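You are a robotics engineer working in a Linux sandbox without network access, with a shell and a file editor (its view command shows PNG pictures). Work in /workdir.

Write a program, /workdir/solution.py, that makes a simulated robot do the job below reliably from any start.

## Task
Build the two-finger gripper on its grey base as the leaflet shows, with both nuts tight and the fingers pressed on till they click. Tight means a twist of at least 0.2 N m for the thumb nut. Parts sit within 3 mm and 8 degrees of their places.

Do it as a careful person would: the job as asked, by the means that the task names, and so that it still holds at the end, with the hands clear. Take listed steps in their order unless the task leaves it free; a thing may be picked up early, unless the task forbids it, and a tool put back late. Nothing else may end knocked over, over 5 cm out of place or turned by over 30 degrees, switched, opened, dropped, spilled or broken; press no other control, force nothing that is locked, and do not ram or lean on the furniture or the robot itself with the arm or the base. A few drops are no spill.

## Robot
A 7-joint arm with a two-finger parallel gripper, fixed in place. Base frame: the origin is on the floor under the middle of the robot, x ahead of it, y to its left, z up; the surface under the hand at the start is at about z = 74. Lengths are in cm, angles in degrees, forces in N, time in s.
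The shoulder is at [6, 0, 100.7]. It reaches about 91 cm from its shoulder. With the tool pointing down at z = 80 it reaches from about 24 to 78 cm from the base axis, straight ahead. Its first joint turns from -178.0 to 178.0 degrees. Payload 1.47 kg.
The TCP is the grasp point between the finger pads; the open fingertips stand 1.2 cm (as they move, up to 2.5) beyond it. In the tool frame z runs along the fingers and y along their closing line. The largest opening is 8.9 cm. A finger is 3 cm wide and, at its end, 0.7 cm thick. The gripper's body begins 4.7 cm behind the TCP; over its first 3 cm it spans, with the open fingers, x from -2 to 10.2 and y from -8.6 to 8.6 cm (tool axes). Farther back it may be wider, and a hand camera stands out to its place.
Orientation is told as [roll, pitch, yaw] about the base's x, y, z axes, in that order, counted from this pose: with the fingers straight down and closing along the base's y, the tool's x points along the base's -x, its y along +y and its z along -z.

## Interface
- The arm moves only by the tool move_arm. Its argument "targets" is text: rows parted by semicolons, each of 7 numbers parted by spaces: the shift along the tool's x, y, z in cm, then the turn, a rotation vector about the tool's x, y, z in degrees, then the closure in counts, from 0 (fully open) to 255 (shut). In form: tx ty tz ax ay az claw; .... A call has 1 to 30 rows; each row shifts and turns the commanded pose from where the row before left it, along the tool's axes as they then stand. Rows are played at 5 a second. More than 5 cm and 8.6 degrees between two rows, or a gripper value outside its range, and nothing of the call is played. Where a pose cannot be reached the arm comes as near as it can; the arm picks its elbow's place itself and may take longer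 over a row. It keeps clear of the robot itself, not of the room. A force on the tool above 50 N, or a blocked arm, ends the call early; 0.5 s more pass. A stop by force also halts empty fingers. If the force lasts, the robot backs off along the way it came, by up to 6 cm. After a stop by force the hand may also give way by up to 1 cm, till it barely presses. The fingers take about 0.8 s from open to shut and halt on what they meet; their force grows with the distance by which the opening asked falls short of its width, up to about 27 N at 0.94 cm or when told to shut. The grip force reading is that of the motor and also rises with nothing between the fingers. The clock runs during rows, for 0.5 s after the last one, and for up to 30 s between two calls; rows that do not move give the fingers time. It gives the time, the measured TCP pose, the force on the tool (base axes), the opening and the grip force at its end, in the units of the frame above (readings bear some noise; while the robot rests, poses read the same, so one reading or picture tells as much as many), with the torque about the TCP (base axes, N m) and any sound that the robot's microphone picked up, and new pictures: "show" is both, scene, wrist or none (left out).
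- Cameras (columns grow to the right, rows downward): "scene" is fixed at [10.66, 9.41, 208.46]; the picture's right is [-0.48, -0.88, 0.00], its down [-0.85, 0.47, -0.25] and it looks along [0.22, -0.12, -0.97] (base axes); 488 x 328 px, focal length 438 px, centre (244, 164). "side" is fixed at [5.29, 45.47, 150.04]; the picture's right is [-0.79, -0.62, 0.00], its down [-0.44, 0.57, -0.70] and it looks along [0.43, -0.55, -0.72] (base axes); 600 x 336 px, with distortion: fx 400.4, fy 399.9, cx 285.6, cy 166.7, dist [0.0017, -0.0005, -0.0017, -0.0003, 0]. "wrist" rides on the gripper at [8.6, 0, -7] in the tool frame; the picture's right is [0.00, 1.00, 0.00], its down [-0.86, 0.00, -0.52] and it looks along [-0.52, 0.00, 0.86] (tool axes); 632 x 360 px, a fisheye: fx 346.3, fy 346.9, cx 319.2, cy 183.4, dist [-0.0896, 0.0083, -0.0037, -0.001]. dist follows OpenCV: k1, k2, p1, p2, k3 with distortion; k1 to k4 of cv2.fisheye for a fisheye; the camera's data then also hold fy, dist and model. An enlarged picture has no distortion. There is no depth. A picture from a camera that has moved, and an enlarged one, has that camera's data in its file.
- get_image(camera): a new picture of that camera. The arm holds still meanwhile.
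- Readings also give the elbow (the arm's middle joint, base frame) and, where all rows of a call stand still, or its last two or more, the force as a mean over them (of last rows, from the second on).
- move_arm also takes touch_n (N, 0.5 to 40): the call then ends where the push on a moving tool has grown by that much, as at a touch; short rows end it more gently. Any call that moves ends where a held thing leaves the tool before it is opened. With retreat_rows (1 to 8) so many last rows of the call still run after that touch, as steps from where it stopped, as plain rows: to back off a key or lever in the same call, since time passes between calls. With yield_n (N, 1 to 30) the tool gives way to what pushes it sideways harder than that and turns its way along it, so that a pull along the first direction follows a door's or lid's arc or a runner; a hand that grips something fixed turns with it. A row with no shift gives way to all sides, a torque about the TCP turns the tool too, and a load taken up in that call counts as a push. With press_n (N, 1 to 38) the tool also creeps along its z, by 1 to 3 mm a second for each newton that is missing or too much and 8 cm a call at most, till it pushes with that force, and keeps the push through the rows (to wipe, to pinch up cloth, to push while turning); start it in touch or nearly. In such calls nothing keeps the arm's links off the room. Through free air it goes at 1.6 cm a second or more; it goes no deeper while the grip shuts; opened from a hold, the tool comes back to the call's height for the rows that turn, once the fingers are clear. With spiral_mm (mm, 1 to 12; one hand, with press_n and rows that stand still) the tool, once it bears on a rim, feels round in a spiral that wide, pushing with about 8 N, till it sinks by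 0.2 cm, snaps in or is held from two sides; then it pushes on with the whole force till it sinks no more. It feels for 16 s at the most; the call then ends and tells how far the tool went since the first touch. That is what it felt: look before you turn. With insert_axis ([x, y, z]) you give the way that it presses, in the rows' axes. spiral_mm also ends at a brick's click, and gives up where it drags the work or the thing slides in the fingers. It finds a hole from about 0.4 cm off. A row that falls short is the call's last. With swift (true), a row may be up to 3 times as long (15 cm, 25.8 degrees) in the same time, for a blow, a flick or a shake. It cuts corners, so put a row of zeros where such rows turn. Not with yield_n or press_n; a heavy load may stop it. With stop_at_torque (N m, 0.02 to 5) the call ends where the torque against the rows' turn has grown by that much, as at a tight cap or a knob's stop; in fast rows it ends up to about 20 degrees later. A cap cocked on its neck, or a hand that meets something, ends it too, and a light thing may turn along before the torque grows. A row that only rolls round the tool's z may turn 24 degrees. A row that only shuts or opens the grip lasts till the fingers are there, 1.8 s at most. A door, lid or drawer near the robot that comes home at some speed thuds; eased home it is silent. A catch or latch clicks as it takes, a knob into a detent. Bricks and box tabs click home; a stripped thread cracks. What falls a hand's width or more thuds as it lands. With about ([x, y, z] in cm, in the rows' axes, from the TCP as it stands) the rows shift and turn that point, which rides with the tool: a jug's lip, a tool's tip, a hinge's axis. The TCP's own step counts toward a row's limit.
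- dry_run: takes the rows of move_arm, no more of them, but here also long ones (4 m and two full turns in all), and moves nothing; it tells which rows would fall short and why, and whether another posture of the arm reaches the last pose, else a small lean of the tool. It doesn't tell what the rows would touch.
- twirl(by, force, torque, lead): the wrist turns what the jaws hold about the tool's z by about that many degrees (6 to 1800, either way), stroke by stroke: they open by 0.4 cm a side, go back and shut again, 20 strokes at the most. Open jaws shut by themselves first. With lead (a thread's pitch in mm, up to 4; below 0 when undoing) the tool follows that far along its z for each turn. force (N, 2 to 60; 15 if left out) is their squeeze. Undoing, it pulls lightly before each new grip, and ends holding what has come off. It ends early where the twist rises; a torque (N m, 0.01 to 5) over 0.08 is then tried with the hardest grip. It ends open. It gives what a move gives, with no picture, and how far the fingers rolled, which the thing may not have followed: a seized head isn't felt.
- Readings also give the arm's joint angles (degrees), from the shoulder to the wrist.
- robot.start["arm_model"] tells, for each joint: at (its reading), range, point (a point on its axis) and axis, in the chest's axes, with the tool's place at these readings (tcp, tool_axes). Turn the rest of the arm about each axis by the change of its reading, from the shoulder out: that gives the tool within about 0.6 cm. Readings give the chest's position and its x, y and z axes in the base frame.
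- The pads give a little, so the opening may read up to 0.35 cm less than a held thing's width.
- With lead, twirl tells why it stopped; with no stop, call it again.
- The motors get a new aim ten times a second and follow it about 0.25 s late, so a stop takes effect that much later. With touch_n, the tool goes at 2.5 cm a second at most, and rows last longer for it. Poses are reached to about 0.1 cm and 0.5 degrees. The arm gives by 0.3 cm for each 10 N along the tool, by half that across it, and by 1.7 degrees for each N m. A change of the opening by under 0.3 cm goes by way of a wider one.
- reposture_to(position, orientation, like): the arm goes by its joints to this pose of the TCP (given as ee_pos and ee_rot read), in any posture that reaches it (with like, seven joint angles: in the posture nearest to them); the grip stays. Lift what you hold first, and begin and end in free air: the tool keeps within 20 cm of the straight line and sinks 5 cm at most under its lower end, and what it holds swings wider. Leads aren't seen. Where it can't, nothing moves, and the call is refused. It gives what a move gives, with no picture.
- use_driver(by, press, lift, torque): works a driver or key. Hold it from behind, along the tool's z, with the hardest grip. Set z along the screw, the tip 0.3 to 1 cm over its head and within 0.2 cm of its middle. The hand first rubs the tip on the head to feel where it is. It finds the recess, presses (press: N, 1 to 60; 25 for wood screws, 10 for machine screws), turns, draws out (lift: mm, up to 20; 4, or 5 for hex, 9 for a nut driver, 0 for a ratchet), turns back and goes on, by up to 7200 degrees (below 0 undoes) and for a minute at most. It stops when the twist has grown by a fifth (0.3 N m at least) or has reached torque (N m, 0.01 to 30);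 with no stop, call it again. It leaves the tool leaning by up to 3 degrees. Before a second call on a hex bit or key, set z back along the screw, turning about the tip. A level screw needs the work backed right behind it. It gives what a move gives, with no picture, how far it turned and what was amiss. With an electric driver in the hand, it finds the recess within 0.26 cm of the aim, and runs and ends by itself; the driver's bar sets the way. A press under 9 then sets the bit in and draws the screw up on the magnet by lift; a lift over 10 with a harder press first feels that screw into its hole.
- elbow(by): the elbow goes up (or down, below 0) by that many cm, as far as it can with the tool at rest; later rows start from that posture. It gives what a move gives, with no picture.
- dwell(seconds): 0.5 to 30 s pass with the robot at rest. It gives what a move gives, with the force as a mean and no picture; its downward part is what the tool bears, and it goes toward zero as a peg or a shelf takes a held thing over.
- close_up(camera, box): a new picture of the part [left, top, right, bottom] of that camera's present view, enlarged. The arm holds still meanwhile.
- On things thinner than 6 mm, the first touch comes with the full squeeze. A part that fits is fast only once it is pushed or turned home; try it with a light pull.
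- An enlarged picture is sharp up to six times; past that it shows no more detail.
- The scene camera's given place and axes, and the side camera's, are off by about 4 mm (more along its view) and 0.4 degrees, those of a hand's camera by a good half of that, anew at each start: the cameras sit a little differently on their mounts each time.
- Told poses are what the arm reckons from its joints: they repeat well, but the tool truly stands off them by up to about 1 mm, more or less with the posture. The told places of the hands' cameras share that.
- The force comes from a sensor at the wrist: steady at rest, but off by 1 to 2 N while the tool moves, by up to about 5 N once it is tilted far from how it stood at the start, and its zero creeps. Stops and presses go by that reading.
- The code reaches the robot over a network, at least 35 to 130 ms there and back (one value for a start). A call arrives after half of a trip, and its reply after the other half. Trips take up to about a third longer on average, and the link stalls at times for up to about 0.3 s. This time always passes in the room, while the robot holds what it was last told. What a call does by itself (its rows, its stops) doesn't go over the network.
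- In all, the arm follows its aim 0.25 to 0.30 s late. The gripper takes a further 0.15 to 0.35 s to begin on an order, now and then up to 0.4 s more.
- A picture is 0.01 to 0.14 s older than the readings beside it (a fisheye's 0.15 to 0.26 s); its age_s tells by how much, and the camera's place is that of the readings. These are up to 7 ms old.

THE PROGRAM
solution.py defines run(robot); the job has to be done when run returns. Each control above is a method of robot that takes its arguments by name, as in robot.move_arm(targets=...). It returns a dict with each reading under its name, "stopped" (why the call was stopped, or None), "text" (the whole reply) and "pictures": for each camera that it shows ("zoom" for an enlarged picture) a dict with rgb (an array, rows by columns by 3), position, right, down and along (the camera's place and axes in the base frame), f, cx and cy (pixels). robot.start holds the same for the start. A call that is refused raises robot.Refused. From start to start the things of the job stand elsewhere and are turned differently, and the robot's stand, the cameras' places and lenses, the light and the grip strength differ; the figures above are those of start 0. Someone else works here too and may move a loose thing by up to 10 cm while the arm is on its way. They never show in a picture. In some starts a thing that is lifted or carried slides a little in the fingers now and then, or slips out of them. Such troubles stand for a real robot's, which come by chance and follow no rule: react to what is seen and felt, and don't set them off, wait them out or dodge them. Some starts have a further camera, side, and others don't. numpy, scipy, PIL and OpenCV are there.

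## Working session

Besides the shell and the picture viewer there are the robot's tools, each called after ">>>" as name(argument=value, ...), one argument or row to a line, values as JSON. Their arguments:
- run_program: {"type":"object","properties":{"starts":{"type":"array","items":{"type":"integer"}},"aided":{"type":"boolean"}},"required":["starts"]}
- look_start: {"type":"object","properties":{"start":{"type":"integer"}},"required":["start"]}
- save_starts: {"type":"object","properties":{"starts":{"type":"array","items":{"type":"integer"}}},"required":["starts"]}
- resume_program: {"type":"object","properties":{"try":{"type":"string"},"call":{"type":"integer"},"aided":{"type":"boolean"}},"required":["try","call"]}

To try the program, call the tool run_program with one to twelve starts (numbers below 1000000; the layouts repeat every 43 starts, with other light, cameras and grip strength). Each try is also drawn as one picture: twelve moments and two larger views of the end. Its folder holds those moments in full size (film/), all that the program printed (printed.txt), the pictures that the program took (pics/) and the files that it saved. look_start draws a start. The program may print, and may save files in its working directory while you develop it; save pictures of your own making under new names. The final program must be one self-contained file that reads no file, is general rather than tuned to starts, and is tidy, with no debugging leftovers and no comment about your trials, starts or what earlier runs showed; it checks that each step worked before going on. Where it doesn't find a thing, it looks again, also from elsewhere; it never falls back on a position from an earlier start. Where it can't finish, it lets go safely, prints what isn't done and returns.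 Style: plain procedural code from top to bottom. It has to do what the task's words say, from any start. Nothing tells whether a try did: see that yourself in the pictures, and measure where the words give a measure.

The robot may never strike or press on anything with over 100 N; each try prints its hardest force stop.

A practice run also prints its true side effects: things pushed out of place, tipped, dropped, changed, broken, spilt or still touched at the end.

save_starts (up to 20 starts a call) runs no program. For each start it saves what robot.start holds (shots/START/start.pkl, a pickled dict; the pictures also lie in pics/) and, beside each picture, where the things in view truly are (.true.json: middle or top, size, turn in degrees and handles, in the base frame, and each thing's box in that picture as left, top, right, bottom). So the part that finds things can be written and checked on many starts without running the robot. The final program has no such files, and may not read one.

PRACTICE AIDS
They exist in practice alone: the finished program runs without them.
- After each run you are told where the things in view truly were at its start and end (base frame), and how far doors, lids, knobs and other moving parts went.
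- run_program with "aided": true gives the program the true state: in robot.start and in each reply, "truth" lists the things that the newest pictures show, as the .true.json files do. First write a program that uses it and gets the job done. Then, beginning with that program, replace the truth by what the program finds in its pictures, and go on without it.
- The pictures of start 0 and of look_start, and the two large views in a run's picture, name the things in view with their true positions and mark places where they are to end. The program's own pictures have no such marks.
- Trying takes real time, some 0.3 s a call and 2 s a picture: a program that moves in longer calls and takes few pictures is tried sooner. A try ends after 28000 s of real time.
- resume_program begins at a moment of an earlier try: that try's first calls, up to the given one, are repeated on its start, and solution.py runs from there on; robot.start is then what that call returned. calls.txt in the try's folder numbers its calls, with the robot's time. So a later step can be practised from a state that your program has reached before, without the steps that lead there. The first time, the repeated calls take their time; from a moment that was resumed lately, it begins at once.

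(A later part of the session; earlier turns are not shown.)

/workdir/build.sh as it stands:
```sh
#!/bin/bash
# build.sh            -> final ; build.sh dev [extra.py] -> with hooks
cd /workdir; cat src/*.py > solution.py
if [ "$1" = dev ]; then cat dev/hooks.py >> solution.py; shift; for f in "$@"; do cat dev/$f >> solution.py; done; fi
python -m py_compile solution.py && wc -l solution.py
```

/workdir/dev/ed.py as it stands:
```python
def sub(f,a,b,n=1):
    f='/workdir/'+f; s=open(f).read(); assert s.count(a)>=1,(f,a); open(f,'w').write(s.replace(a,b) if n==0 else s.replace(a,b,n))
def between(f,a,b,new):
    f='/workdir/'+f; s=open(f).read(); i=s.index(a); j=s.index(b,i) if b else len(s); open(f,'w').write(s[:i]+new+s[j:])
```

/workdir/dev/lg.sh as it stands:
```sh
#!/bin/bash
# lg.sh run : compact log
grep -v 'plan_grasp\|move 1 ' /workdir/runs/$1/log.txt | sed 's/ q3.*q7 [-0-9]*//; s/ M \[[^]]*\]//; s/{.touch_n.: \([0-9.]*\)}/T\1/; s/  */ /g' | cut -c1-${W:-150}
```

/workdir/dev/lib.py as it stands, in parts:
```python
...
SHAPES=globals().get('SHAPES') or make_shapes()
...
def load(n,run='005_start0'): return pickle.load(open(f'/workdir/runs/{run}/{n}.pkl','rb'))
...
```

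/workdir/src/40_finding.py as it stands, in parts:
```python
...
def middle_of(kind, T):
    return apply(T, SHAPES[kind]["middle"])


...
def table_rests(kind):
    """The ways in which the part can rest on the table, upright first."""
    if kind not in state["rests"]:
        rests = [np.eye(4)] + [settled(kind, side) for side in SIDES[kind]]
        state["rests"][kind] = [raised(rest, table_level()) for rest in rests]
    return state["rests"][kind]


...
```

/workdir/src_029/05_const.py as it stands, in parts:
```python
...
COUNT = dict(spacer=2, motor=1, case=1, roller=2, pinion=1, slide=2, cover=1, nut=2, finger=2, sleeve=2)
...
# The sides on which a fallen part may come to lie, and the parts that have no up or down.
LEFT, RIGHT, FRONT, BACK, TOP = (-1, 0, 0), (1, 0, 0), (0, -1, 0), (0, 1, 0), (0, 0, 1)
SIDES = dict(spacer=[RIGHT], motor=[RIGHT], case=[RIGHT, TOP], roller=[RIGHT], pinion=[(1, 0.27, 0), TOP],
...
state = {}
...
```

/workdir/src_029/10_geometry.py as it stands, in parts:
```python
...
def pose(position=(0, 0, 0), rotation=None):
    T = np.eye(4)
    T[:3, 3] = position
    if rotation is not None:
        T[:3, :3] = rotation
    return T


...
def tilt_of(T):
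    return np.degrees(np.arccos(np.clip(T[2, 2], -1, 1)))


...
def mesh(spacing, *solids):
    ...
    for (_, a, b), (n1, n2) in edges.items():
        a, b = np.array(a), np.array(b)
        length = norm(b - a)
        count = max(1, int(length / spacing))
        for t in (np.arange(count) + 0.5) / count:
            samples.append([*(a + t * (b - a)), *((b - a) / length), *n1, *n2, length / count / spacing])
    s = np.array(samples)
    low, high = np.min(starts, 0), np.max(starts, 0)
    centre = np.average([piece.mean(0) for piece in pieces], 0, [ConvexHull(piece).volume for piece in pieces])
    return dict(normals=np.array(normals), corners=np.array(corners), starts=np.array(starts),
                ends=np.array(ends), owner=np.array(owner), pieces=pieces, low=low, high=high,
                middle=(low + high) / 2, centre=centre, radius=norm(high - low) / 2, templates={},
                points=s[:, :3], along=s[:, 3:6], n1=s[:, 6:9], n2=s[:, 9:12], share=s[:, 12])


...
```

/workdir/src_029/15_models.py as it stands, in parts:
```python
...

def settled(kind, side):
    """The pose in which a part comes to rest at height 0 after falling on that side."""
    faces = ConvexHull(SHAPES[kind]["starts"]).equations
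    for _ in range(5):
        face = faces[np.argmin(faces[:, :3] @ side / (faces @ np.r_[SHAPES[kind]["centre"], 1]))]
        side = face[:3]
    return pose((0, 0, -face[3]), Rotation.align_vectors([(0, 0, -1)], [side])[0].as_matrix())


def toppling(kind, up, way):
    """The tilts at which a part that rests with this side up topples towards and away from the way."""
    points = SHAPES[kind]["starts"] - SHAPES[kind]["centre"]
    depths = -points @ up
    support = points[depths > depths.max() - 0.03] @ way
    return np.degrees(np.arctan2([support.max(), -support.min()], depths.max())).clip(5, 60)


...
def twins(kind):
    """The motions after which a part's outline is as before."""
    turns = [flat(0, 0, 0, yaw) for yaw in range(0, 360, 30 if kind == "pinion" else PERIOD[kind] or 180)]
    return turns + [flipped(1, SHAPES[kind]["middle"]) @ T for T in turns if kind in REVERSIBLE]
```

```bash
cd /workdir; W=150 dev/lg.sh 031_start90 | awk -F'[][ ]' '$2>=797 && $2<=804 || $2>=844 && $2<=849' | grep -v 'TRUTH'; echo; W=150 dev/lg.sh 031_start90 | grep -B8 'TROUBLE the finger has' | tail -9; echo;  W=150 dev/lg.sh 031_start96 | grep -B4 'TROUBLE the roller has'; echo; W=150 dev/lg.sh 031_start93 | grep -B14 -A6 'TROUBLE the arm' | grep -v TRUTH
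```

```text
[797 t1530] . move 2 -18.87 1.38 17.75 F [-0.44, -0.75, -0.11] w 2.92 g 0.2 
[798 t1536] . move 15 T6 -18.90 0.91 5.56 F [-0.5, -0.91, -0.25] w 2.92 g 0.1 
[799 t1539] . move 12 T5 -18.92 0.92 2.69 F [-0.41, -0.88, -0.08] w 2.92 g 0.0 
[800 t1539] fit finger v 170 0.60 [ 0.05 -0.02 -0.35] [ 0.5 0.2 -0. ]
[801 t1541] . move 2 -18.93 0.91 2.69 F [-0.53, -1.06, 0.12] w 1.76 g 27.5 
[801 t1541] put_down
[801 t1541] plan_put_down
[801 t1541] -> -19.61 2.01 4.81 | 9.5 -27.0 38.0 p-28 r0 part tilt 9 -> 0 danger 0
[802 t1544] . move 10 -18.91 0.91 18.02 F [-0.38, -1.04, -0.27] w 1.76 g 27.7 
[802 t1544] detour 1
[803 t1547] . repo -19.22 1.44 22.05 F [-0.5, -0.5, -0.5] w 1.76 g 28.5 
[803 t1547] detour 1
[804 t1550] . repo -19.70 2.00 20.03 F [-0.3, -0.2, 0.1] w 0.0 g 21.1 heard: thud / stopped: the held thing left the tool
[804 t1550] TROUBLE the finger has slipped out of the fingers
[844 t1635] . move 2 -17.10 0.73 17.75 F [-0.48, -0.03, -1.05] w 2.92 g 0.0 
[845 t1641] . move 15 T6 -16.96 0.56 5.78 F [-0.37, -0.01, -0.97] w 2.92 g 0.0 
[846 t1644] . move 13 T5 -16.86 0.63 2.74 F [-0.56, -0.52, -1.12] w 2.92 g 0.1 
[847 t1644] fit finger v 180 0.66 [-0.05 0.09 -0.54] [-0.1 0.5 0.2]
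[848 t1646] . move 2 -16.85 0.64 2.75 F [-0.53, -0.58, -1.01] w 1.76 g 27.9 
[848 t1646] put_down
[848 t1646] plan_put_down
[848 t1646] -> -16.90 -3.02 4.77 | -19.4 -23.2 -78.3 p-28 r0 part tilt 9 -> 0 danger 0
[849 t1649] . move 10 -16.90 0.59 17.92 F [-0.37, -0.21, -0.87] w 0.0 g 20.3 heard: thud / stopped in row 10: the held thing left the tool
[849 t1649] TROUBLE the finger has slipped out of the fingers

[1010 t1930] reach_for finger
[1011 t1935] . move 10 T6 -29.29 -4.67 9.80 F [0.05, 0.17, 0.04] w 2.96 g 0.1 
[1012 t1939] . move 20 T5 -29.27 -4.59 4.39 F [0.43, 0.34, 0.0] w 2.96 g 0.0 
[1013 t1939] fit finger v 222 0.88 [-0.01 -0.04 0.02] [ 0. 0. -0.4]
[1014 t1941] . move 2 -29.27 -4.59 4.41 F [0.39, 0.3, 0.15] w 1.59 g 27.3 
[1014 t1941] build_in
[1014 t1941] line_up 1 0
[1015 t1943] . move 10 -29.33 -4.53 17.85 F [0.4, -0.1, 1.2] w 0.0 g 22.5 stopped in row 9: the held thing left the tool
[1015 t1943] TROUBLE the finger has slipped out of the fingers

[232 t416] fit roller v 61 0.82 [ 0.02 -0.09 -0.06] [-0.2 -0.2 0.4]
[233 t418] . move 2 -35.34 -4.16 2.85 F [-0.16, -0.02, -0.23] w 1.85 g 28.4 
[233 t418] build_in
[234 t420] . move 8 -35.36 -4.18 12.85 F [-0.05, -0.29, -0.22] w 0.0 g 22.6 
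[234 t420] TROUBLE the roller has slipped out of the fingers
--
[261 t460] build_in
[261 t460] line_up 0 0
[262 t462] . move 8 -35.42 -4.26 12.83 F [0.06, -0.08, -0.23] w 1.85 g 28.0 
[263 t464] . repo -5.50 -0.06 12.77 F [-0.2, 0.2, 0.1] w 0.0 g 20.2 heard: thud / stopped: the held thing left the tool
[263 t464] TROUBLE the roller has slipped out of the fingers

[130 t242] . move 12 T5 -1.25 1.69 6.81 F [-0.16, -0.29, 0.55] w 5.61 g 0.0 
[131 t242] fit motor v 38 0.72 [-0.02 -0.01 0.07] [ 0. -0.1 -0. ]
[132 t244] . move 2 -1.25 1.69 6.83 F [-0.24, -0.25, 0.52] w 4.19 g 27.5 
[132 t244] put_down
[132 t244] plan_put_down
[132 t244] -> -16.40 -7.75 3.89 | 34.5 51.0 -61.9 p58 r0 part tilt 19 -> 0 danger 2
[133 t247] . move 7 -1.31 1.72 15.11 F [-0.54, -0.63, -1.85] w 4.19 g 27.7 
[133 t247] detour 1
[134 t249] . repo -8.83 -3.05 17.45 F [-0.4, -0.2, -2.0] w 4.19 g 27.3 
[134 t249] detour 1
[134 t249] detour 0
[135 t251] . repo -12.63 -5.37 18.67 F [0.5, 0.9, -1.5] w 4.19 g 27.6 
[135 t251] detour 0
[136 t251] REFUSED reposture_to it found no way there; nothing moved
[136 t251] TROUBLE the arm doesn't get there
[137 t252] . move 3 -12.66 -5.36 18.67 F [0.0, 0.57, -1.91] w 4.19 g 27.5 
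[137 t252] put_down
[137 t252] plan_put_down
[137 t252] -> -19.33 -7.33 3.89 | 64.0 31.1 -114.9 p58 r0 part tilt 19 -> 0 danger 0
[137 t252] detour 1
```

```bash
cd /workdir; cat runs/02[579]_*/log.txt runs/03*/log.txt | grep TRUTH | sed 's/.*TRUTH //; s/\[/ /; s/\]/ /' | awk '{k=$1; z=$4; t=$8; if (t>12 && z<3 && z>0) print k, t, sprintf("%.1f",z)}' | sort | uniq -c | awk '{printf "%s:%s/%s(%s) ", $2,$3,$4,$1}'; echo; cd dev; python - <<'E'
exec(open('/workdir/dev/lib.py').read())
state.update(rests={},base=np.eye(4))
for k in COUNT: print(k,SHAPES[k]['centre'].round(2),[(round(tilt_of(T)),round(middle_of(k,T)[2],2),T[2,:3].round(2).tolist()) for T in table_rests(k)[1:]])
E
```

```text
case:180/0.9(2) case:19/1.8(4) cover:180/0.3(2) finger:113/1.0(41) finger:90/0.9(5) finger:90/1.0(11) motor:90/2.1(2) motor:90/2.2(28) nut:180/1.2(10) nut:180/1.3(8) nut:69/1.3(6) nut:70/1.2(8) nut:70/1.3(2) nut:71/1.2(2) nut:71/1.3(2) nut:90/1.3(4) pinion:118/1.3(2) pinion:90/1.5(4) roller:180/0.6(2) roller:180/0.7(5) roller:90/0.9(4) roller:90/1.0(32) sleeve:180/1.2(2) sleeve:82/1.5(1) sleeve:90/0.7(5) sleeve:90/0.8(12) sleeve:90/0.9(2) sleeve:90/1.2(4) slide:90/0.8(5) slide:90/0.9(4) spacer:180/2.9(4) spacer:53/2.2(1) spacer:87/1.0(1) spacer:89/1.4(3) spacer:90/0.8(5) spacer:90/0.9(13) spacer:90/1.8(2) 
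spacer [-0.   -0.    2.44] [(90, np.float64(0.8), [-1.0, 0.0, 0.0])]
motor [ 0.   -0.    1.86] [(90, np.float64(2.11), [-1.0, 0.0, 0.0])]
case [0.   0.   0.46] [(90, np.float64(7.02), [-1.0, 0.0, 0.0]), (180, np.float64(0.9), [-0.0, 0.0, -1.0])]
roller [-0.   -0.    0.77] [(90, np.float64(0.93), [-1.0, 0.0, 0.0])]
pinion [-0.    0.    0.92] [(90, np.float64(1.37), [-0.97, -0.26, 0.0]), (180, np.float64(1.14), [-0.0, 0.0, -1.0])]
slide [-0.09 -0.3   0.8 ] [(90, np.float64(0.71), [0.0, 1.0, 0.0]), (90, np.float64(0.71), [0.0, -1.0, 0.0])]
cover [0.  0.  0.2] []
nut [ 0.   -0.    1.48] [(90, np.float64(1.26), [-1.0, 0.0, 0.0]), (180, np.float64(1.2), [-0.0, 0.0, -1.0])]
finger [-0.   -0.14  2.31] [(97, np.float64(0.76), [0.99, 0.0, -0.12]), (97, np.float64(0.76), [-0.99, 0.0, -0.12]), (90, np.float64(1.74), [0.0, 1.0, 0.0]), (113, np.float64(1.03), [0.0, -0.92, -0.39])]
sleeve [0.   0.   1.54] [(90, np.float64(0.75), [-1.0, 0.0, 0.0]), (90, np.float64(1.15), [0.0, -1.0, 0.0]), (180, np.float64(1.2), [-0.0, 0.0, -1.0])]
```

```bash
cd /workdir/dev; python - <<'E'
exec(open('/workdir/dev/lib.py').read())
for d in sorted(glob.glob('/workdir/runs/0[23][19]_*')):
    if not os.path.exists(d+'/fits.pkl'): continue
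    seen=set()
    with open(d+'/fits.pkl','rb') as f:
        while True:
            try: r=pickle.load(f)
            except EOFError: break
            n,k,T=r[0],r[1],r[3]
            if r[5] is None and len(r[6]) and k in('finger','pinion','slide','nut') and r[4]>.62 and tilt_of(T)>30 and middle_of(k,T)[2]<76.2:
                key=(k,tuple(T[2,:3].round(2)))
                if key not in seen: seen.add(key); print(d[-7:],k,round(r[4],2),T[2,:3].round(2),round(tilt_of(T)))
E
```

```text
start43 slide 0.67 [-0.  1.  0.] 90
start43 finger 0.76 [ 0.96  0.29 -0.  ] 90
start46 nut 0.7 [0.95 0.31 0.  ] 90
start46 nut 0.69 [-1.  0.  0.] 90
start46 nut 0.73 [-0.  0. -1.] 180
start52 finger 0.72 [-0.   -0.92 -0.38] 113
start52 finger 0.71 [ 0.   -0.92 -0.39] 113
start52 finger 0.73 [-0.01 -0.92 -0.38] 112
start52 finger 0.63 [-0.   -0.93 -0.38] 112
start55 pinion 0.7 [0.94 0.33 0.  ] 90
start61 nut 0.72 [ 0.17 -0.92  0.34] 70
start87 nut 0.73 [-0.01  0.   -1.  ] 179
start87 nut 0.72 [-0.  0. -1.] 180
start87 nut 0.74 [-0.86 -0.4   0.33] 71
start90 pinion 0.81 [ 0.81 -0.34 -0.48] 118
start90 nut 0.77 [ 0.02 -0.01 -1.  ] 179
start90 nut 0.71 [-0.  0. -1.] 180
start90 nut 0.68 [-0.34 -0.88  0.33] 71
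start90 nut 0.74 [ 0.94 -0.14  0.32] 71
start90 finger 0.81 [ 0.96  0.29 -0.01] 91
start90 finger 0.74 [ 0.96  0.3  -0.  ] 90
start90 finger 0.79 [-0.96  0.29 -0.02] 91
start90 finger 0.84 [-0.96  0.29 -0.  ] 90
start91 finger 0.79 [ 0.96  0.28 -0.  ] 90
start91 finger 0.77 [0.96 0.29 0.  ] 90
start92 nut 0.71 [-0.   -0.01 -1.  ] 180
start92 nut 0.7 [-0.  0. -1.] 180
start94 pinion 0.74 [ 0.98  0.18 -0.  ] 90
start94 nut 0.75 [-0.  0. -1.] 180
start94 nut 0.71 [0.83 0.43 0.34] 70
```

```bash
cd /workdir; python - <<'E'
exec(open('dev/ed.py').read())
between('src/15_models.py','def settled(','def toppling','''def lying(kind, side):
    """The pose in which a part rests at height 0 with that side down."""
    rotation = Rotation.align_vectors([(0, 0, -1)], [side])[0].as_matrix()
    return pose((0, 0, -(SHAPES[kind]["starts"] @ rotation[2]).min()), rotation)


''')
sub('src/40_finding.py','settled(kind, side)','lying(kind, side)')
between('src/05_const.py','LEFT, RIGHT, FRONT','REVERSIBLE','''RIGHT, FRONT, BACK, TOP = (1, 0, 0), (0, -1, 0), (0, 1, 0), (0, 0, 1)
SIDES = dict(spacer=[RIGHT], motor=[RIGHT], case=[RIGHT, TOP], roller=[RIGHT], slide=[FRONT, BACK], cover=[],
             pinion=[(0.965, 0.26, 0), (0.85, 0.23, 0.47), TOP], nut=[(0.945, 0, -0.33), RIGHT, TOP],
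             finger=[(-0.956, -0.292, 0), (0.956, -0.292, 0), FRONT, (0, 0.922, 0.386)], sleeve=[RIGHT, BACK, TOP])
''')
sub('src/10_geometry.py','''    centre = np.average([piece.mean(0) for piece in pieces], 0, [ConvexHull(piece).volume for piece in pieces])
''','''    centre = np.average([(piece.min(0) + piece.max(0)) / 2 for piece in pieces], 0,
                        [ConvexHull(piece).volume for piece in pieces])
''')
E
cd dev; (python t9.py 1 nut,finger,pinion | cut -c1-420) & (python t9.py 2 spacer,motor,roller,slide,sleeve,case > /tmp/t9b.txt); wait; cut -c1-420 /tmp/t9b.txt
```

```text
start16 nut rest1 tilt 71 at [ 20. -12.]: | nut c87 w2.55 p-12 r0 d0 -> p52 r0 d0 fall 0.00 tilt 6->0 at [ 20. -12.] | nut c0 w2.55 p0 r0 d0 FINAL [1s]
start18 nut rest2 tilt 90 at [-8. -5.]: | nut c167 w2.4 p30 r0 d4 -> p-0 r19 d0 fall 0.00 tilt 71->71 at [-16.  -2.] | nut c87 w2.55 p45 r0 d0 -> p-19 r-0 d0 fall 0.00 tilt 6->0 at [-15.  -2.] | nut c0 w2.55 p0 r0 d0 FINAL [4s]
start14 nut rest3 tilt 180 at [  2. -15.]: | nut c223 w2.55 p60 r0 d4 -> p-15 r-0 d0 fall 0.00 tilt 105->90 at [ 11. -15.] | nut c106 w2.55 p-22 r0 d2 -> p62 r0 d0 fall 0.00 tilt 6->0 at [ 10. -15.] | nut c0 w2.55 p0 r0 d0 FINAL [3s]
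start16 finger rest1 tilt 90 at [ 2. -8.]: | finger c138 w1.61 p-30 r0 d19 -> p55 r-0 d0 fall -0.00 tilt 5->0 at [-15. -12.] | finger c1 w1.61 p0 r0 d0 FINAL [1s]
start0 finger rest2 tilt 90 at [ -2. -13.]: | finger c134 w1.61 p-12 r0 d0 -> p63 r-0 d0 fall 0.00 tilt 15->0 at [-18.  -0.] | finger c2 w1.61 p0 r0 d0 FINAL [1s]
start14 finger rest3 tilt 90 at [-13.  -9.]: | finger c98 w0.8 p-22 r0 d0 -> p61 r-0 d0 fall 0.00 tilt 7->0 at [-15. -13.] | finger c2 w1.61 p0 r0 d0 FINAL [1s]
start0 finger rest4 tilt 113 at [-1.  9.]: | finger c119 w0.8 p-30 r0 d2 -> p64 r0 d0 fall 0.00 tilt 18->0 at [-15.   8.] | finger c1 w1.61 p0 r0 d0 FINAL [1s]
start14 pinion rest1 tilt 90 at [-15.   8.]: | pinion c109 w2.75 p45 r0 d4 -> p-22 r0 d0 fall 0.42 tilt 23->0 at [-23.   5.] | pinion c2 w1.7 p0 r0 d0 FINAL [3s]
start14 pinion rest2 tilt 118 at [ -2. -14.]: | pinion c234 w2.29 p0 r-28 d37 -> p0 r0 d0 fall 0.00 tilt 90->90 at [-11. -13.] | pinion c105 w2.75 p45 r0 d3 -> p-22 r-0 d0 fall 0.00 tilt 23->0 at [-10. -12.] | pinion c2 w1.7 p0 r0 d0 FINAL [10s]
start0 pinion rest3 tilt 180 at [16. -1.]: | pinion c214 w2.75 p60 r0 d2 -> p-30 r-0 d0 fall -0.00 tilt 90->90 at [21. -5.] | pinion c101 w2.75 p45 r0 d0 -> p-22 r0 d0 fall 0.24 tilt 23->0 at [20. -5.] | pinion c1 w1.7 p0 r0 d0 FINAL [7s]
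start3 spacer rest1 tilt 90 at [-9.  4.]: | roller c99 w1.86 p-12 r0 d13 -> p-12 r0 d0 fall 0.00 tilt 0->0 at [-15.  13.] | spacer c109 w1.6 p-22 r0 d2 -> p63 r0 d4 fall 0.00 tilt 5->0 at [-18.   5.] | spacer c-0 w1.6 p0 r0 d0 FINAL [4s]
start14 motor rest1 tilt 90 at [ -4. -11.]: | motor c114 w4.22 p0 r0 d3 -> p61 r-0 d0 fall 0.00 tilt 29->0 at [ 10. -15.] | motor c2 w4.22 p0 r0 d0 FINAL [1s]
start16 roller rest1 tilt 90 at [  5. -13.]: | finger c69 w1.61 p22 r0 d11 -> p22 r0 d0 fall 0.00 tilt 0->0 at [ 15. -10.] | roller c107 w1.86 p60 r0 d3 -> p-7 r-0 d0 fall 0.16 tilt 157->0 at [  3. -13.] | roller c0 w1.86 p0 r0 d0 FINAL [2s]
start12 slide rest1 tilt 90 at [ 15. -14.]: | slide c120 w7.35 p0 r0 d2 -> p64 r0 d0 fall 0.11 tilt 26->0 at [ 28. -15.] | slide c2 w0.81 p0 r0 d0 FINAL [1s]
start18 slide rest2 tilt 90 at [0. 8.]: | slide c171 w1.11 p0 r0 d0 -> p0 r-0 d0 fall 0.00 tilt 90->90 at [-14.  11.] | slide c119 w7.35 p60 r0 d0 -> p-14 r-0 d0 fall 0.89 tilt 16->0 at [-15.  10.] | slide c1 w0.81 p0 r0 d0 FINAL [2s]
start16 sleeve rest1 tilt 90 at [-9.  7.]: | sleeve c167 w2.3 p0 r0 d3 -> p0 r0 d0 fall 0.00 tilt 90->90 at [-15.   1.] | sleeve c100 w2.3 p60 r0 d2 -> p-24 r0 d0 fall 0.05 tilt 6->0 at [-15.   0.] | sleeve c1 w2.3 p0 r0 d0 FINAL [2s]
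start0 sleeve rest2 tilt 90 at [ -9. -16.]: | sleeve c94 w1.5 p-22 r0 d2 -> p59 r0 d0 fall 0.00 tilt 9->0 at [-15.  -2.] | sleeve c2 w2.3 p0 r0 d0 FINAL [1s]
start0 sleeve rest3 tilt 180 at [-17. -15.]: | sleeve c200 w1.5 p-22 r0 d0 -> p60 r0 d0 fall 0.00 tilt 98->90 at [-22.  -6.] | sleeve c91 w1.5 p-22 r0 d0 -> p59 r0 d0 fall 0.00 tilt 9->0 at [-22.  -5.] | sleeve c2 w2.3 p0 r0 d0 FINAL [2s]
start14 case rest1 tilt 90 at [ -8. -15.]: | case c103 w5.66 p-22 r0 d0 -> p56 r0 d0 fall 0.00 tilt 12->0 at [-28.   5.] | case c2 w5.66 p0 r0 d0 FINAL [2s]
start16 case rest2 tilt 180 at [-15. -11.]: | case c217 w5.66 p-30 r0 d3 -> p60 r0 d0 fall 0.00 tilt 90->90 at [ 39. -11.] | case c103 w5.66 p-12 r0 d0 -> p54 r0 d0 fall 0.00 tilt 24->0 at [ 40. -10.] | case c2 w5.66 p0 r0 d0 FINAL [4s]
```

```bash
cd /workdir; ./build.sh; awk 'length>120{print FILENAME": "FNR": "length}' src/*.py; python -m pyflakes solution.py 2>&1 | head; python - <<'E'
import ast,re
s=open('/workdir/solution.py').read(); t=ast.parse(s)
names=[n.name for n in t.body if isinstance(n,(ast.FunctionDef,ast.ClassDef))]
for n in t.body:
    if isinstance(n,ast.Assign):
        for x in ast.walk(n.targets[0]):
            if isinstance(x,ast.Name): names.append(x.id)
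print([n for n in names if len(re.findall(r'\b'+n+r'\b',s))<2])
print(len([n for n in t.body if isinstance(n,ast.FunctionDef)]), [n.name for n in t.body if isinstance(n,ast.FunctionDef) and not ast.get_docstring(n) and n.end_lineno-n.lineno>4])
E
grep -n -B3 '^# -----' solution.py | grep -v '^--' | awk -F'[-:]' '{print}' | cut -c1-90 | head -60
```

```text
1769 solution.py
src/05_const.py: 62: 123
src/10_geometry.py: 96: 125
src/50_planning.py: 187: 122
src/50_planning.py: 289: 122
python3.13: No module named pyflakes
[]
156 ['pose', 'play', 'find_base', 'survey', 'plan_grasp', 'run']
105-    """A step has failed."""
106-
107-
108:# ---------------------------------------------------------------- poses
157-    return np.array([(x, y) for x in xs for y in ys], float)
158-
159-
160:# ---------------------------------------------------------------- meshes
260-    return result
261-
262-
263:# ---------------------------------------------------------------- the kit
332-    turns = [flat(0, 0, 0, yaw) for yaw in range(0, 360, 30 if kind == "pinion" else P
333-    return turns + [flipped(1, SHAPES[kind]["middle"]) @ T for T in turns if kind in R
334-
335:# ---------------------------------------------------------------- moving the arm
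441-    play([[0] * 6] * 2)
442-
443-
444:# ---------------------------------------------------------------- seeing
778-    return score, T @ flipped(1, shape["middle"]) if kind in REVERSIBLE and tilt_of(T)
779-
780-
781:# ---------------------------------------------------------------- finding the things
986-        best = best_of([best, (score - 0.06, T)])
987-    return best
988-
989:# ---------------------------------------------------------------- planning
1299-        raise Trouble(f"there is no place to set the {kind} down")
1300-    state["plan"] = best[0]
1301-    return best
1302:# ---------------------------------------------------------------- handling the parts
1412-    rise()
1413-
1414-
1415:# ---------------------------------------------------------------- building in
1646-    state["tight"].add(number)
1647-
1648-
1649:# ---------------------------------------------------------------- the job
```

```bash
cd /workdir; cat runs/03*/log.txt | grep -o 'heard: [a-z, ]*' | sort | uniq -c; for d in runs/03*; do echo -n "$(basename $d):$(grep -c 'heard:.*snap' $d/log.txt) "; done; echo; for d in runs/030*; do echo -n "$(basename $d) "; grep "stop_at_torque': 0\.[12][0-9]" $d/log.txt | grep stopped | sed "s/.*stop_at_torque': \([0-9.]\{3,5\}\).* M \[[^,]*, [^,]*, \([^]]*\)\].*/\1:\2/" | tr '\n' ' '; echo; done; W=200 dev/lg.sh 030_start97 | awk '/tighten 1|tighten 0/{f++} f==1' | grep stop_at | head -3; grep stop_at runs/030_start97/log.txt | sed "s/.*stop_at_torque': \([0-9.]\{3,5\}\).* M \[[^,]*, [^,]*, \([^]]*\)\].* q7 \([-0-9]*\)/\1 \2 \3/" | cut -c1-90 | head -16
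```

```text
      3 heard: snap
     25 heard: snap 
     16 heard: thud
      5 heard: thud 
      2 heard: thud, thud
      1 heard: thud, thud, thud
030_start100:2 030_start102:2 030_start104:2 030_start105:0 030_start89:2 030_start97:2 030_start98:2 030_start99:2 031_start87:0 031_start88:2 031_start90:2 031_start91:2 031_start92:2 031_start93:2 031_start94:2 031_start96:2 
030_start100 0.28:-0.13 0.15:-0.17 
030_start102 0.29:-0.1 
030_start104 0.27:-0.1 0.120:-0.02 0.27:-0.09 
030_start105 
030_start89 0.21:-0.01 0.25:-0.05 
030_start97 0.18:-0.07 0.16:-0.03 
030_start98 0.26:-0.1 0.11:-0.11 
030_start99 0.21:-0.09 
[240 t454] . move 12 {'stop_at_torque': 0.08} -5.67 -0.02 10.34 F [-0.2, 1.9, -0.1] w 2.56 g 28.1 
[244 t464] . move 12 {'stop_at_torque': 0.09000000000000001} -5.69 -0.02 10.36 F [-1.8, 2.6, 0.0] w 2.56 g 28.5 
[248 t473] . move 12 {'stop_at_torque': 0.09000000000000001} -5.70 -0.02 10.36 F [0.1, 3.3, 0.2] w 2.56 g 27.9 
0.08 -0.01 125 
0.090 0.02 134 
0.090 0.02 135 
0.090 0.02 135 
0.090 0.01 135 
0.120 0.02 136 
0.090 -0.06 -26 stopped in row 6: the torque grew by the amount asked
0.4 -0.02 123 
0.37 0.15 134 
0.39 0.03 134 
0.39 0.12 136 
0.34 0.23 134 
0.37 0.12 134 
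0.18 -0.07 -99 stopped in row 2: the torque grew by the amount asked
0.090 0.02 125 
0.090 0.02 135 
```

```bash
cd /workdir && cat build.sh && wc -l src/*.py && cat src/00_head.py src/05_const.py src/10_geometry.py src/15_models.py
```

```text
#!/bin/bash
# build.sh            -> final ; build.sh dev [extra.py] -> with hooks
cd /workdir; cat src/*.py > solution.py
if [ "$1" = dev ]; then cat dev/hooks.py >> solution.py; shift; for f in "$@"; do cat dev/$f >> solution.py; done; fi
python -m py_compile solution.py && wc -l solution.py
   15 src/00_head.py
   92 src/05_const.py
  155 src/10_geometry.py
   72 src/15_models.py
  109 src/20_arm.py
  149 src/30_vision.py
  188 src/35_search.py
  208 src/40_finding.py
  313 src/50_planning.py
  113 src/60_handling.py
  187 src/62_building.py
   47 src/65_fasten.py
  121 src/70_run.py
 1769 total
"""Builds the two-finger gripper kit on its base, in the leaflet's order.

Every part is found by fitting a model of its edges to pictures from the wrist camera.
Lengths are in cm, angles in degrees, forces in N.
"""
from contextlib import suppress

import cv2
import numpy as np
from numpy.linalg import inv, norm
from scipy import ndimage
from scipy.optimize import least_squares
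from scipy.spatial import ConvexHull
from scipy.spatial.transform import Rotation

DOWN = np.diag([-1.0, 1.0, -1.0])
SHOULDER = np.array([6.0, 0.0, 100.7])
HAND_LENGTH, WRIST_OFFSET, LONGEST_STRETCH = 24.7, 7.6, 64.2
OPEN = 8.88
TABLE_HEIGHT, STAND_HEIGHT, CELL = 74.0, 1.2, 0.25
STUD, POST = 5.6, -0.548

# Boxes (low corner, high corner) round one finger, from the middle of its pad's end, and round the hand's body.
FINGER = [((-1.5, 0, -2.1), (1.5, 0.7, 0)), ((-1.5, 0, -4.3), (1.5, 1.2, -2.1)),
          ((-1.7, 0, -5.2), (1.7, 1.7, -4.3)), ((-1.7, 0, -7.5), (1.7, 4.2, -5.2))]
BODY = [((-2.2, -5.5, -8), (2.2, 5.5, -4.7)), ((2.2, -3.5, -11), (10.4, 3.5, -4.7)),
        ((-5, -7, -20), (5, 7, -8)), ((-7, -7, -30), (7, 7, -20))]

# Colours as log(red / green), log(blue / green).
TABLE, GREY, GOLD, RED, BLUE, BLACK = range(6)
TABLE_TINT = (-0.25, -0.19)
CHROMA = [(TABLE, -0.36, -0.24), (GREY, 0.02, -0.04), (GOLD, 0.2, -0.8), (GOLD, 0.45, -1.1), (GOLD, 0.0, -0.9),
          (RED, 1.1, 0.0), (BLUE, -0.45, 0.7)]
COLOUR = dict(base=GREY, spacer=GREY, motor=GREY, case=GREY, roller=GREY, pinion=GOLD, slide=GREY, cover=BLUE,
              nut=GOLD, finger=GOLD, sleeve=RED)
# The turn about its upright after which a thing looks the same; 0 for round things.
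PERIOD = dict(base=180, spacer=0, motor=90, case=180, roller=0, pinion=90, slide=360, cover=180,
              nut=0, finger=360, sleeve=180)

COUNT = dict(spacer=2, motor=1, case=1, roller=2, pinion=1, slide=2, cover=1, nut=2, finger=2, sleeve=2)

# Where each kind of part belongs on the base (its twin sits half a turn round), in the leaflet's order:
# x, y, z, the height at which it meets the first thing on its way down, and the part that carries it.
SEATS = dict(spacer=(-STUD, 0, 0.95, 8.0, None), motor=(0, 0, 0.95, 1.65, None), case=(0, 0, 4.65, 8.0, None),
             roller=(-STUD, 0, 5.15, 8.0, None), pinion=(0, 0, 5.15, 6.45, "motor"),
             slide=(-1.257, 1.68, 5.15, 8.0, "pinion"), cover=(0, 0, 6.45, 8.35, None), nut=(-STUD, 0, 6.85, 8.0, None),
             finger=(-1.257 + POST, 0.958, 7.0, 8.35, "slide"), sleeve=(-1.257 + POST, -0.007, 11.17, 13.2, "finger"))

# Grips on an upright part: x, y, the fingertips' height, the hand's turns, the width gripped, how much wider
# the fingers open for it, the most that the hand may lean sideways, and whether the part can be built in from it.
ANY, ACROSS, ALONG = range(0, 360, 15), (0, 180), (90, 270)
GRIPS = dict(
    spacer=[(0, 0, 2.0, ANY, 1.6, 1.3, 0, True)],
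    motor=[(0, 0, 1.6, ACROSS + ALONG, 4.22, 1.3, 0, True)],
    case=[(x, 0, 0.35, ACROSS, 5.66, 1.3, 6, True) for x in (0, -1.5, 1.5)]
    + [(0, y, 0.75, ACROSS, 0.34, 1.3, 22, False) for y in (-2.66, 2.66)],
    roller=[(0, 0, 0.2, ANY, 1.86, 1.3, 0, True)],
    pinion=[(0, 0, 1.28, ANY, 1.7, 1.3, 0, True)],
    slide=[(POST - 0.6, 0.25, 1.9, ACROSS, 0.81, 1.3, 0, True), (0, 0.25, 0.2, ALONG, 7.35, 1.3, 0, False)]
    + [(x, 0.03, 0.2, ACROSS, 1.41, 1.3, 0, False) for x in (-1.5, 1.5)],
    cover=[(x, 0, -0.25, ACROSS, 5.71, 1.3, 0, True) for x in (0, -1.2, 1.2)]
    + [(x, 0, -0.8, ACROSS, 5.71, 1.3, 3, False) for x in (0, -1.2, 1.2)]
    + [(0, y, -0.25, ACROSS, 0.385, 0.38, 16, False) for y in (-2.66, 2.66)],
    nut=[(0, 0, 1.0, ANY, 2.55, 1.3, 0, True)],
    finger=[(0, -0.965, 1.85, ACROSS, 1.61, 1.3, 0, True), (0, -0.6, 1.85, ALONG, 0.8, 1.3, 0, True)],
    sleeve=[(0, 0, 0.8, ACROSS, 2.3, 1.3, 0, True), (0, 0, 0.8, ALONG, 1.5, 1.3, 0, True)])

PITCHES, ROLLS = (0, 7, 14, 22, 30, 38), (0, -3, 3, -6, 6, -10, 10, -16, 16, -22, 22)

# Grips on a part that lies or leans anyhow: the point between the gripped faces, the turns (about the part's z,
# then x) that bring y square to them, and their length, distance apart and height.
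ROUND, ENDWISE = [(yaw, 0) for yaw in range(0, 360, 30)], [(0, 90), (0, -90)]
FRONTWISE, SIDEWISE = [(0, 0), (180, 0)], [(90, 0), (270, 0)]
LOOSE_GRIPS = dict(
    spacer=[((0, 0, 1.85), ROUND, (0.4, 1.6, 3.7)), ((0, 0, 1.85), ENDWISE, (1.2, 3.7, 1.2))],
    motor=[((0, 0, 1.78), FRONTWISE + SIDEWISE, (3.2, 4.22, 3.55))],
    case=[((0, 0, 0.9), FRONTWISE, (14, 5.66, 1.79))] + [((0, y, 1.2), FRONTWISE, (14, 0.34, 1.2)) for y in (-2.66, 2.66)],
    roller=[((0, 0, 0.6), ROUND, (0.5, 1.86, 1.19)), ((0, 0, 0.6), ENDWISE, (1.4, 1.19, 1.4))],
    pinion=[((0, 0, 0.57), [(yaw + 15, 0) for yaw, _ in ROUND], (0.8, 2.75, 1.14)),
            ((0, 0, 1.72), ROUND, (0.5, 1.7, 1.1)), ((0, 0, 1.15), ENDWISE, (1.2, 2.29, 1.2))],
    slide=[((0, 0.25, 0.55), SIDEWISE, (0.96, 7.35, 1.11)), ((0, 0.03, 0.55), FRONTWISE, (7, 1.41, 1.11)),
           ((0, 0.25, 0.55), ENDWISE, (7.3, 1.11, 0.96)), ((POST, 0.25, 2.5), FRONTWISE, (0.8, 0.81, 1.3))],
    cover=[((0, 0, 0.2), FRONTWISE, (13.6, 5.71, 0.4))],
    nut=[((0, 0, 1.8), ROUND, (0.5, 2.55, 1.2)), ((0, 0, 1.2), ENDWISE, (1.2, 2.4, 1.2))],
    finger=[((0, -0.965, 3.2), FRONTWISE, (0.8, 1.61, 6)), ((0, -0.965, 3.9), SIDEWISE, (1.6, 0.8, 4.6)),
            ((0, 0.88, 0.8), SIDEWISE, (1.66, 1.91, 1.6)), ((0, 0.8, 0.8), ENDWISE, (1.9, 1.61, 1.7))],
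    sleeve=[((0, 0, 1.15), FRONTWISE, (1.2, 2.3, 2.2)), ((0, 0, 1.15), SIDEWISE, (2.0, 1.5, 2.2)),
            ((0, 0, 1.2), ENDWISE, (1.2, 2.39, 2.0))])
LOOSE_PITCHES = (-30, -22, -12, 0, 15, 30, 45, 60)
LEAST_PITCH, MOST_PITCH, REGRIP_COST = -31, 65, 50

# The sides on which a fallen part may come to lie, and the parts that have no up or down.
RIGHT, FRONT, BACK, TOP = (1, 0, 0), (0, -1, 0), (0, 1, 0), (0, 0, 1)
SIDES = dict(spacer=[RIGHT], motor=[RIGHT], case=[RIGHT, TOP], roller=[RIGHT], slide=[FRONT, BACK], cover=[],
             pinion=[(0.965, 0.26, 0), (0.85, 0.23, 0.47), TOP], nut=[(0.945, 0, -0.33), RIGHT, TOP],
             finger=[(-0.956, -0.292, 0), (0.956, -0.292, 0), FRONT, (0, 0.922, 0.386)], sleeve=[RIGHT, BACK, TOP])
REVERSIBLE = ("spacer", "roller", "cover")
THREAD_LENGTH, TIGHT = 0.8, 0.2

state = {}
random = np.random.default_rng(0)


class Trouble(Exception):
    """A step has failed."""


# ---------------------------------------------------------------- poses

def pose(position=(0, 0, 0), rotation=None):
    T = np.eye(4)
    T[:3, 3] = position
    if rotation is not None:
        T[:3, :3] = rotation
    return T


def turn(x=0.0, y=0.0, z=0.0):
    return Rotation.from_rotvec([x, y, z], degrees=True).as_matrix()


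def flat(x, y, z, yaw=0.0):
    return pose((x, y, z), turn(z=yaw))


def raised(T, by):
    return pose((0, 0, by)) @ T


def apply(T, points):
    return np.asarray(points, float) @ T[:3, :3].T + T[:3, 3]


def wrap(angle, period=360.0):
    return (angle + period / 2) % period - period / 2


def yaw_of(T):
    return np.degrees(np.arctan2(T[1, 0] - T[0, 1], T[0, 0] + T[1, 1]))


def tilt_of(T):
    return np.degrees(np.arccos(np.clip(T[2, 2], -1, 1)))


def rotvec(R):
    return Rotation.from_matrix(R[:3, :3]).as_rotvec(degrees=True)


def nudge(T, step, pivot):
    """T shifted by step[:3] and turned by step[3:] (degrees) about the point pivot."""
    R = turn(*step[3:])
    return pose(pivot + step[:3] - R @ pivot, R) @ T


def grid(xs, ys):
    return np.array([(x, y) for x in xs for y in ys], float)


# ---------------------------------------------------------------- meshes

def box_corners(box):
    return np.array([(box[i][0], box[j][1], box[k][2]) for i, j, k in np.ndindex(2, 2, 2)])


def circle(r, x=0.0, y=0.0, n=28):
    a = (np.arange(n) + 0.5) * 2 * np.pi / n
    r = r / np.cos(np.pi / n)
    return np.c_[x + r * np.cos(a), y + r * np.sin(a)]


def oblong(w, h, cut=0.0, x=0.0, y=0.0):
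    quarter = [(w / 2, h / 2 - cut), (w / 2 - cut, h / 2)] if cut else [(w / 2, h / 2)]
    half = quarter + [(-a, b) for a, b in quarter[::-1]]
    return np.array(half + [(-a, -b) for a, b in half]) + (x, y)


def mirrored(right, x=0.0):
    return np.array(list(right) + [(-a, b) for a, b in right[::-1]]) + (x, 0)


def inset(outline, by):
    along = np.roll(outline, -1, 0) - outline
    after = along[:, ::-1] * (-1, 1) / norm(along, axis=1)[:, None]
    before = np.roll(after, 1, 0)
    return outline + by * (after + before) / (1 + (after * before).sum(1))[:, None]


def prism(outline, z0, z1, bevel=0.0, holes=(), hole_bevel=0.0):
    """Faces (each a list of loops) of an upright prism whose upper edges are bevelled."""
    faces, bottom, top = [], [], []
    for loop, cut in [(outline, bevel)] + [(h[::-1], hole_bevel) for h in holes]:
        levels = [(z0, 0), (z1 - cut, 0), (z1, cut)] if cut else [(z0, 0), (z1, 0)]
        rings = [np.c_[inset(loop, by), np.full(len(loop), z)] for z, by in levels]
        for a, b in zip(rings, rings[1:]):
            faces += [[np.array([a[i - 1], a[i], b[i], b[i - 1]])] for i in range(len(loop))]
        bottom.append(rings[0][::-1])
        top.append(rings[-1])
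    return faces + [bottom, top]


def mesh(spacing, *solids):
    """Face data for hiding, the corners of each solid, the centre of mass, and edge points with their two faces' normals."""
    normals, corners, starts, ends, owner, pieces, edges = [], [], [], [], [], [], {}
    for number, solid in enumerate(solids):
        first = len(starts)
        for loops in solid:
            n = np.cross(loops[0], np.roll(loops[0], -1, 0)).sum(0)
            n = n / norm(n)
            for loop in loops:
                for a, b in zip(loop, np.roll(loop, -1, 0)):
                    starts.append(a)
                    ends.append(b)
                    owner.append(len(normals))
                    edges.setdefault((number, *sorted([tuple(a), tuple(b)])), []).append(n)
            normals.append(n)
            corners.append(loops[0][0])
        pieces.append(np.unique(starts[first:], axis=0))
    samples = []
    for (_, a, b), (n1, n2) in edges.items():
        a, b = np.array(a), np.array(b)
        length = norm(b - a)
        count = max(1, int(length / spacing))
        for t in (np.arange(count) + 0.5) / count:
            samples.append([*(a + t * (b - a)), *((b - a) / length), *n1, *n2, length / count / spacing])
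    s = np.array(samples)
    low, high = np.min(starts, 0), np.max(starts, 0)
    centre = np.average([(piece.min(0) + piece.max(0)) / 2 for piece in pieces], 0,
                        [ConvexHull(piece).volume for piece in pieces])
    return dict(normals=np.array(normals), corners=np.array(corners), starts=np.array(starts),
                ends=np.array(ends), owner=np.array(owner), pieces=pieces, low=low, high=high,
                middle=(low + high) / 2, centre=centre, radius=norm(high - low) / 2, templates={},
                points=s[:, :3], along=s[:, 3:6], n1=s[:, 6:9], n2=s[:, 9:12], share=s[:, 12])


def hidden(points, eye, shape, T):
    """Which of the points the shape at pose T hides from the eye."""
    inverse = inv(T)
    eye = apply(inverse, eye)
    rays = apply(inverse, points) - eye
    with np.errstate(divide="ignore", invalid="ignore"):
        t = np.sort([(shape["low"] - eye) / rays, (shape["high"] - eye) / rays], 0)
    near = np.flatnonzero((t[0].max(1) < t[1].min(1)) & (t[0].max(1) < 1) & (t[1].min(1) > 0))
    result = np.zeros(len(points), bool)
    height = ((shape["corners"] - eye) * shape["normals"]).sum(1)
    front = height < 0
    if not len(near) or not front.any():
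        return result
    rays = rays[near]
    axes = np.linalg.svd((shape["middle"] - eye)[None])[2]
    use = front[shape["owner"]]
    p, a, b = [((v @ axes[1:].T) / (v @ axes[0])[:, None]).astype(np.float32)
               for v in (rays, shape["starts"][use] - eye, shape["ends"][use] - eye)]
    slope = (b[:, 0] - a[:, 0]) / (b[:, 1] - a[:, 1] + 1e-12)
    cross = ((a[:, 1] > p[:, 1:]) != (b[:, 1] > p[:, 1:])) & (p[:, :1] < a[:, 0] + (p[:, 1:] - a[:, 1]) * slope)
    first = np.flatnonzero(np.diff(shape["owner"][use], prepend=-1))
    inside = np.logical_xor.reduceat(cross, first, axis=1)
    behind = rays @ shape["normals"][front].T < height[front] - 0.01
    result[near] = (inside & behind).any(1)
    return result


# ---------------------------------------------------------------- the kit

def make_shapes():
    """The things' shapes, each standing on its own origin."""
    sides, quarters = (-1, 1), grid((-1, 1), (-1, 1))
    stud_holes = [circle(0.425, STUD * s) for s in sides]
    tooth = np.array([0.946 - 0.154j, 1.156 - 0.149j, 1.403 - 0.053j])
    gear = (np.exp(1j * np.pi / 6 * np.arange(12))[:, None] * np.r_[tooth, tooth[::-1].conj()]).ravel()
    rack = [((k + 0.5) * np.pi / 5 + x, y) for k in range(6)
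            for x, y in ((-0.222, -0.232), (-0.06, -0.68), (0.06, -0.68), (0.222, -0.232))]
    base = [prism(oblong(15.58, 8.38, 0.79), 0, 0.95, 0, [circle(0.46, *q * (6.42, 3.0)) for q in quarters]),
            prism(oblong(5.2, 5.2, 0.39), 0.95, 1.65, 0, [oblong(4.3, 4.3, 0.2)]),
            *[prism(circle(0.397, STUD * s, 0, 20), 0.95, 8.0, 0.065) for s in sides]]

    def case(z):
        return [prism(oblong(14.04, 4.98), z, z + 0.5, 0, [circle(0.785)] + stud_holes),
                *[prism(oblong(14.04, 0.34, 0, 0, 2.66 * s), z, z + 1.79) for s in sides]]

    def cover(z):
        slots = [oblong(6.6, 1.08, 0, 0, 1.93 * s) for s in sides]
        return [prism(oblong(14.0, 5.71, 0.2), z, z + 0.4, 0, [circle(0.886)] + stud_holes + slots)]

    return dict(
        base=mesh(0.2, *base), case=mesh(0.2, *case(0)), cover=mesh(0.2, *cover(0)),
        base_to_case=mesh(0.2, *base, *case(SEATS["case"][2])),
        base_to_cover=mesh(0.2, *base, *case(SEATS["case"][2]), *cover(SEATS["cover"][2])),
        spacer=mesh(0.1, prism(circle(0.8), 0, 3.7, 0.05, [circle(0.43)], 0.1)),
        motor=mesh(0.1, prism(oblong(4.22, 4.22, 0.4), 0, 0.64), prism(oblong(4.21, 4.21, 0.54), 0.64, 2.75),
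                   prism(oblong(4.22, 4.22, 0.4), 2.75, 3.55, 0.06),
                   *[prism(circle(0.234, *q * 1.555, 16), 3.55, 3.552, 0, [circle(0.136, *q * 1.555, 12)])
                     for q in quarters],
                   prism(circle(0.6), 3.55, 4.0), prism(oblong(0.8, 0.8), 4.0, 5.49, 0.1)),
        roller=mesh(0.1, prism(circle(0.93), 0, 1.19, 0.05, [circle(0.43)], 0.1)),
        pinion=mesh(0.1, prism(np.c_[gear.real, gear.imag], 0, 1.14),
                    prism(circle(0.85), 1.14, 2.29, 0.1, [oblong(0.846, 0.846)])),
        slide=mesh(0.1, prism(mirrored(rack + [(rack[-1][0], 0.73)]), 0, 1.11),
                   prism(mirrored([(0.795, -0.175), (0.795, 0.73)], POST), 1.11, 1.78),
                   prism(mirrored([(0.404, -0.156), (0.6, 0.655)], POST), 1.78, 3.2, 0.105)),
        nut=mesh(0.1, prism(circle(0.88), 0, 1.2), prism(circle(1.26), 1.2, 2.4, 0, [circle(0.43)], 0.065)),
        finger=mesh(0.1, prism(mirrored([(0.4, -1.77), (0.955, 0.05), (0.955, 1.716)]), 0, 1.61, 0,
                               [mirrored([(0.412, 0.542), (0.641, 1.403)])]),
                    prism(mirrored([(0.4, -1.77), (0.4, -0.16)]), 1.61, 6.2, 0.12)),
        sleeve=mesh(0.1, prism(oblong(1.5, 2.3, 0.15), 0, 2.39, 0.15), prism(oblong(0.86, 1.67), -0.002, 0)))


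SHAPES = make_shapes()


def lying(kind, side):
    """The pose in which a part rests at height 0 with that side down."""
    rotation = Rotation.align_vectors([(0, 0, -1)], [side])[0].as_matrix()
    return pose((0, 0, -(SHAPES[kind]["starts"] @ rotation[2]).min()), rotation)


def toppling(kind, up, way):
    """The tilts at which a part that rests with this side up topples towards and away from the way."""
    points = SHAPES[kind]["starts"] - SHAPES[kind]["centre"]
    depths = -points @ up
    support = points[depths > depths.max() - 0.03] @ way
    return np.degrees(np.arctan2([support.max(), -support.min()], depths.max())).clip(5, 60)


def flipped(axis, pivot):
    """Half a turn round one of a part's axes, laid through the pivot."""
    return nudge(np.eye(4), 180 * np.eye(6)[3 + axis], pivot)


def twins(kind):
    """The motions after which a part's outline is as before."""
    turns = [flat(0, 0, 0, yaw) for yaw in range(0, 360, 30 if kind == "pinion" else PERIOD[kind] or 180)]
    return turns + [flipped(1, SHAPES[kind]["middle"]) @ T for T in turns if kind in REVERSIBLE]
```

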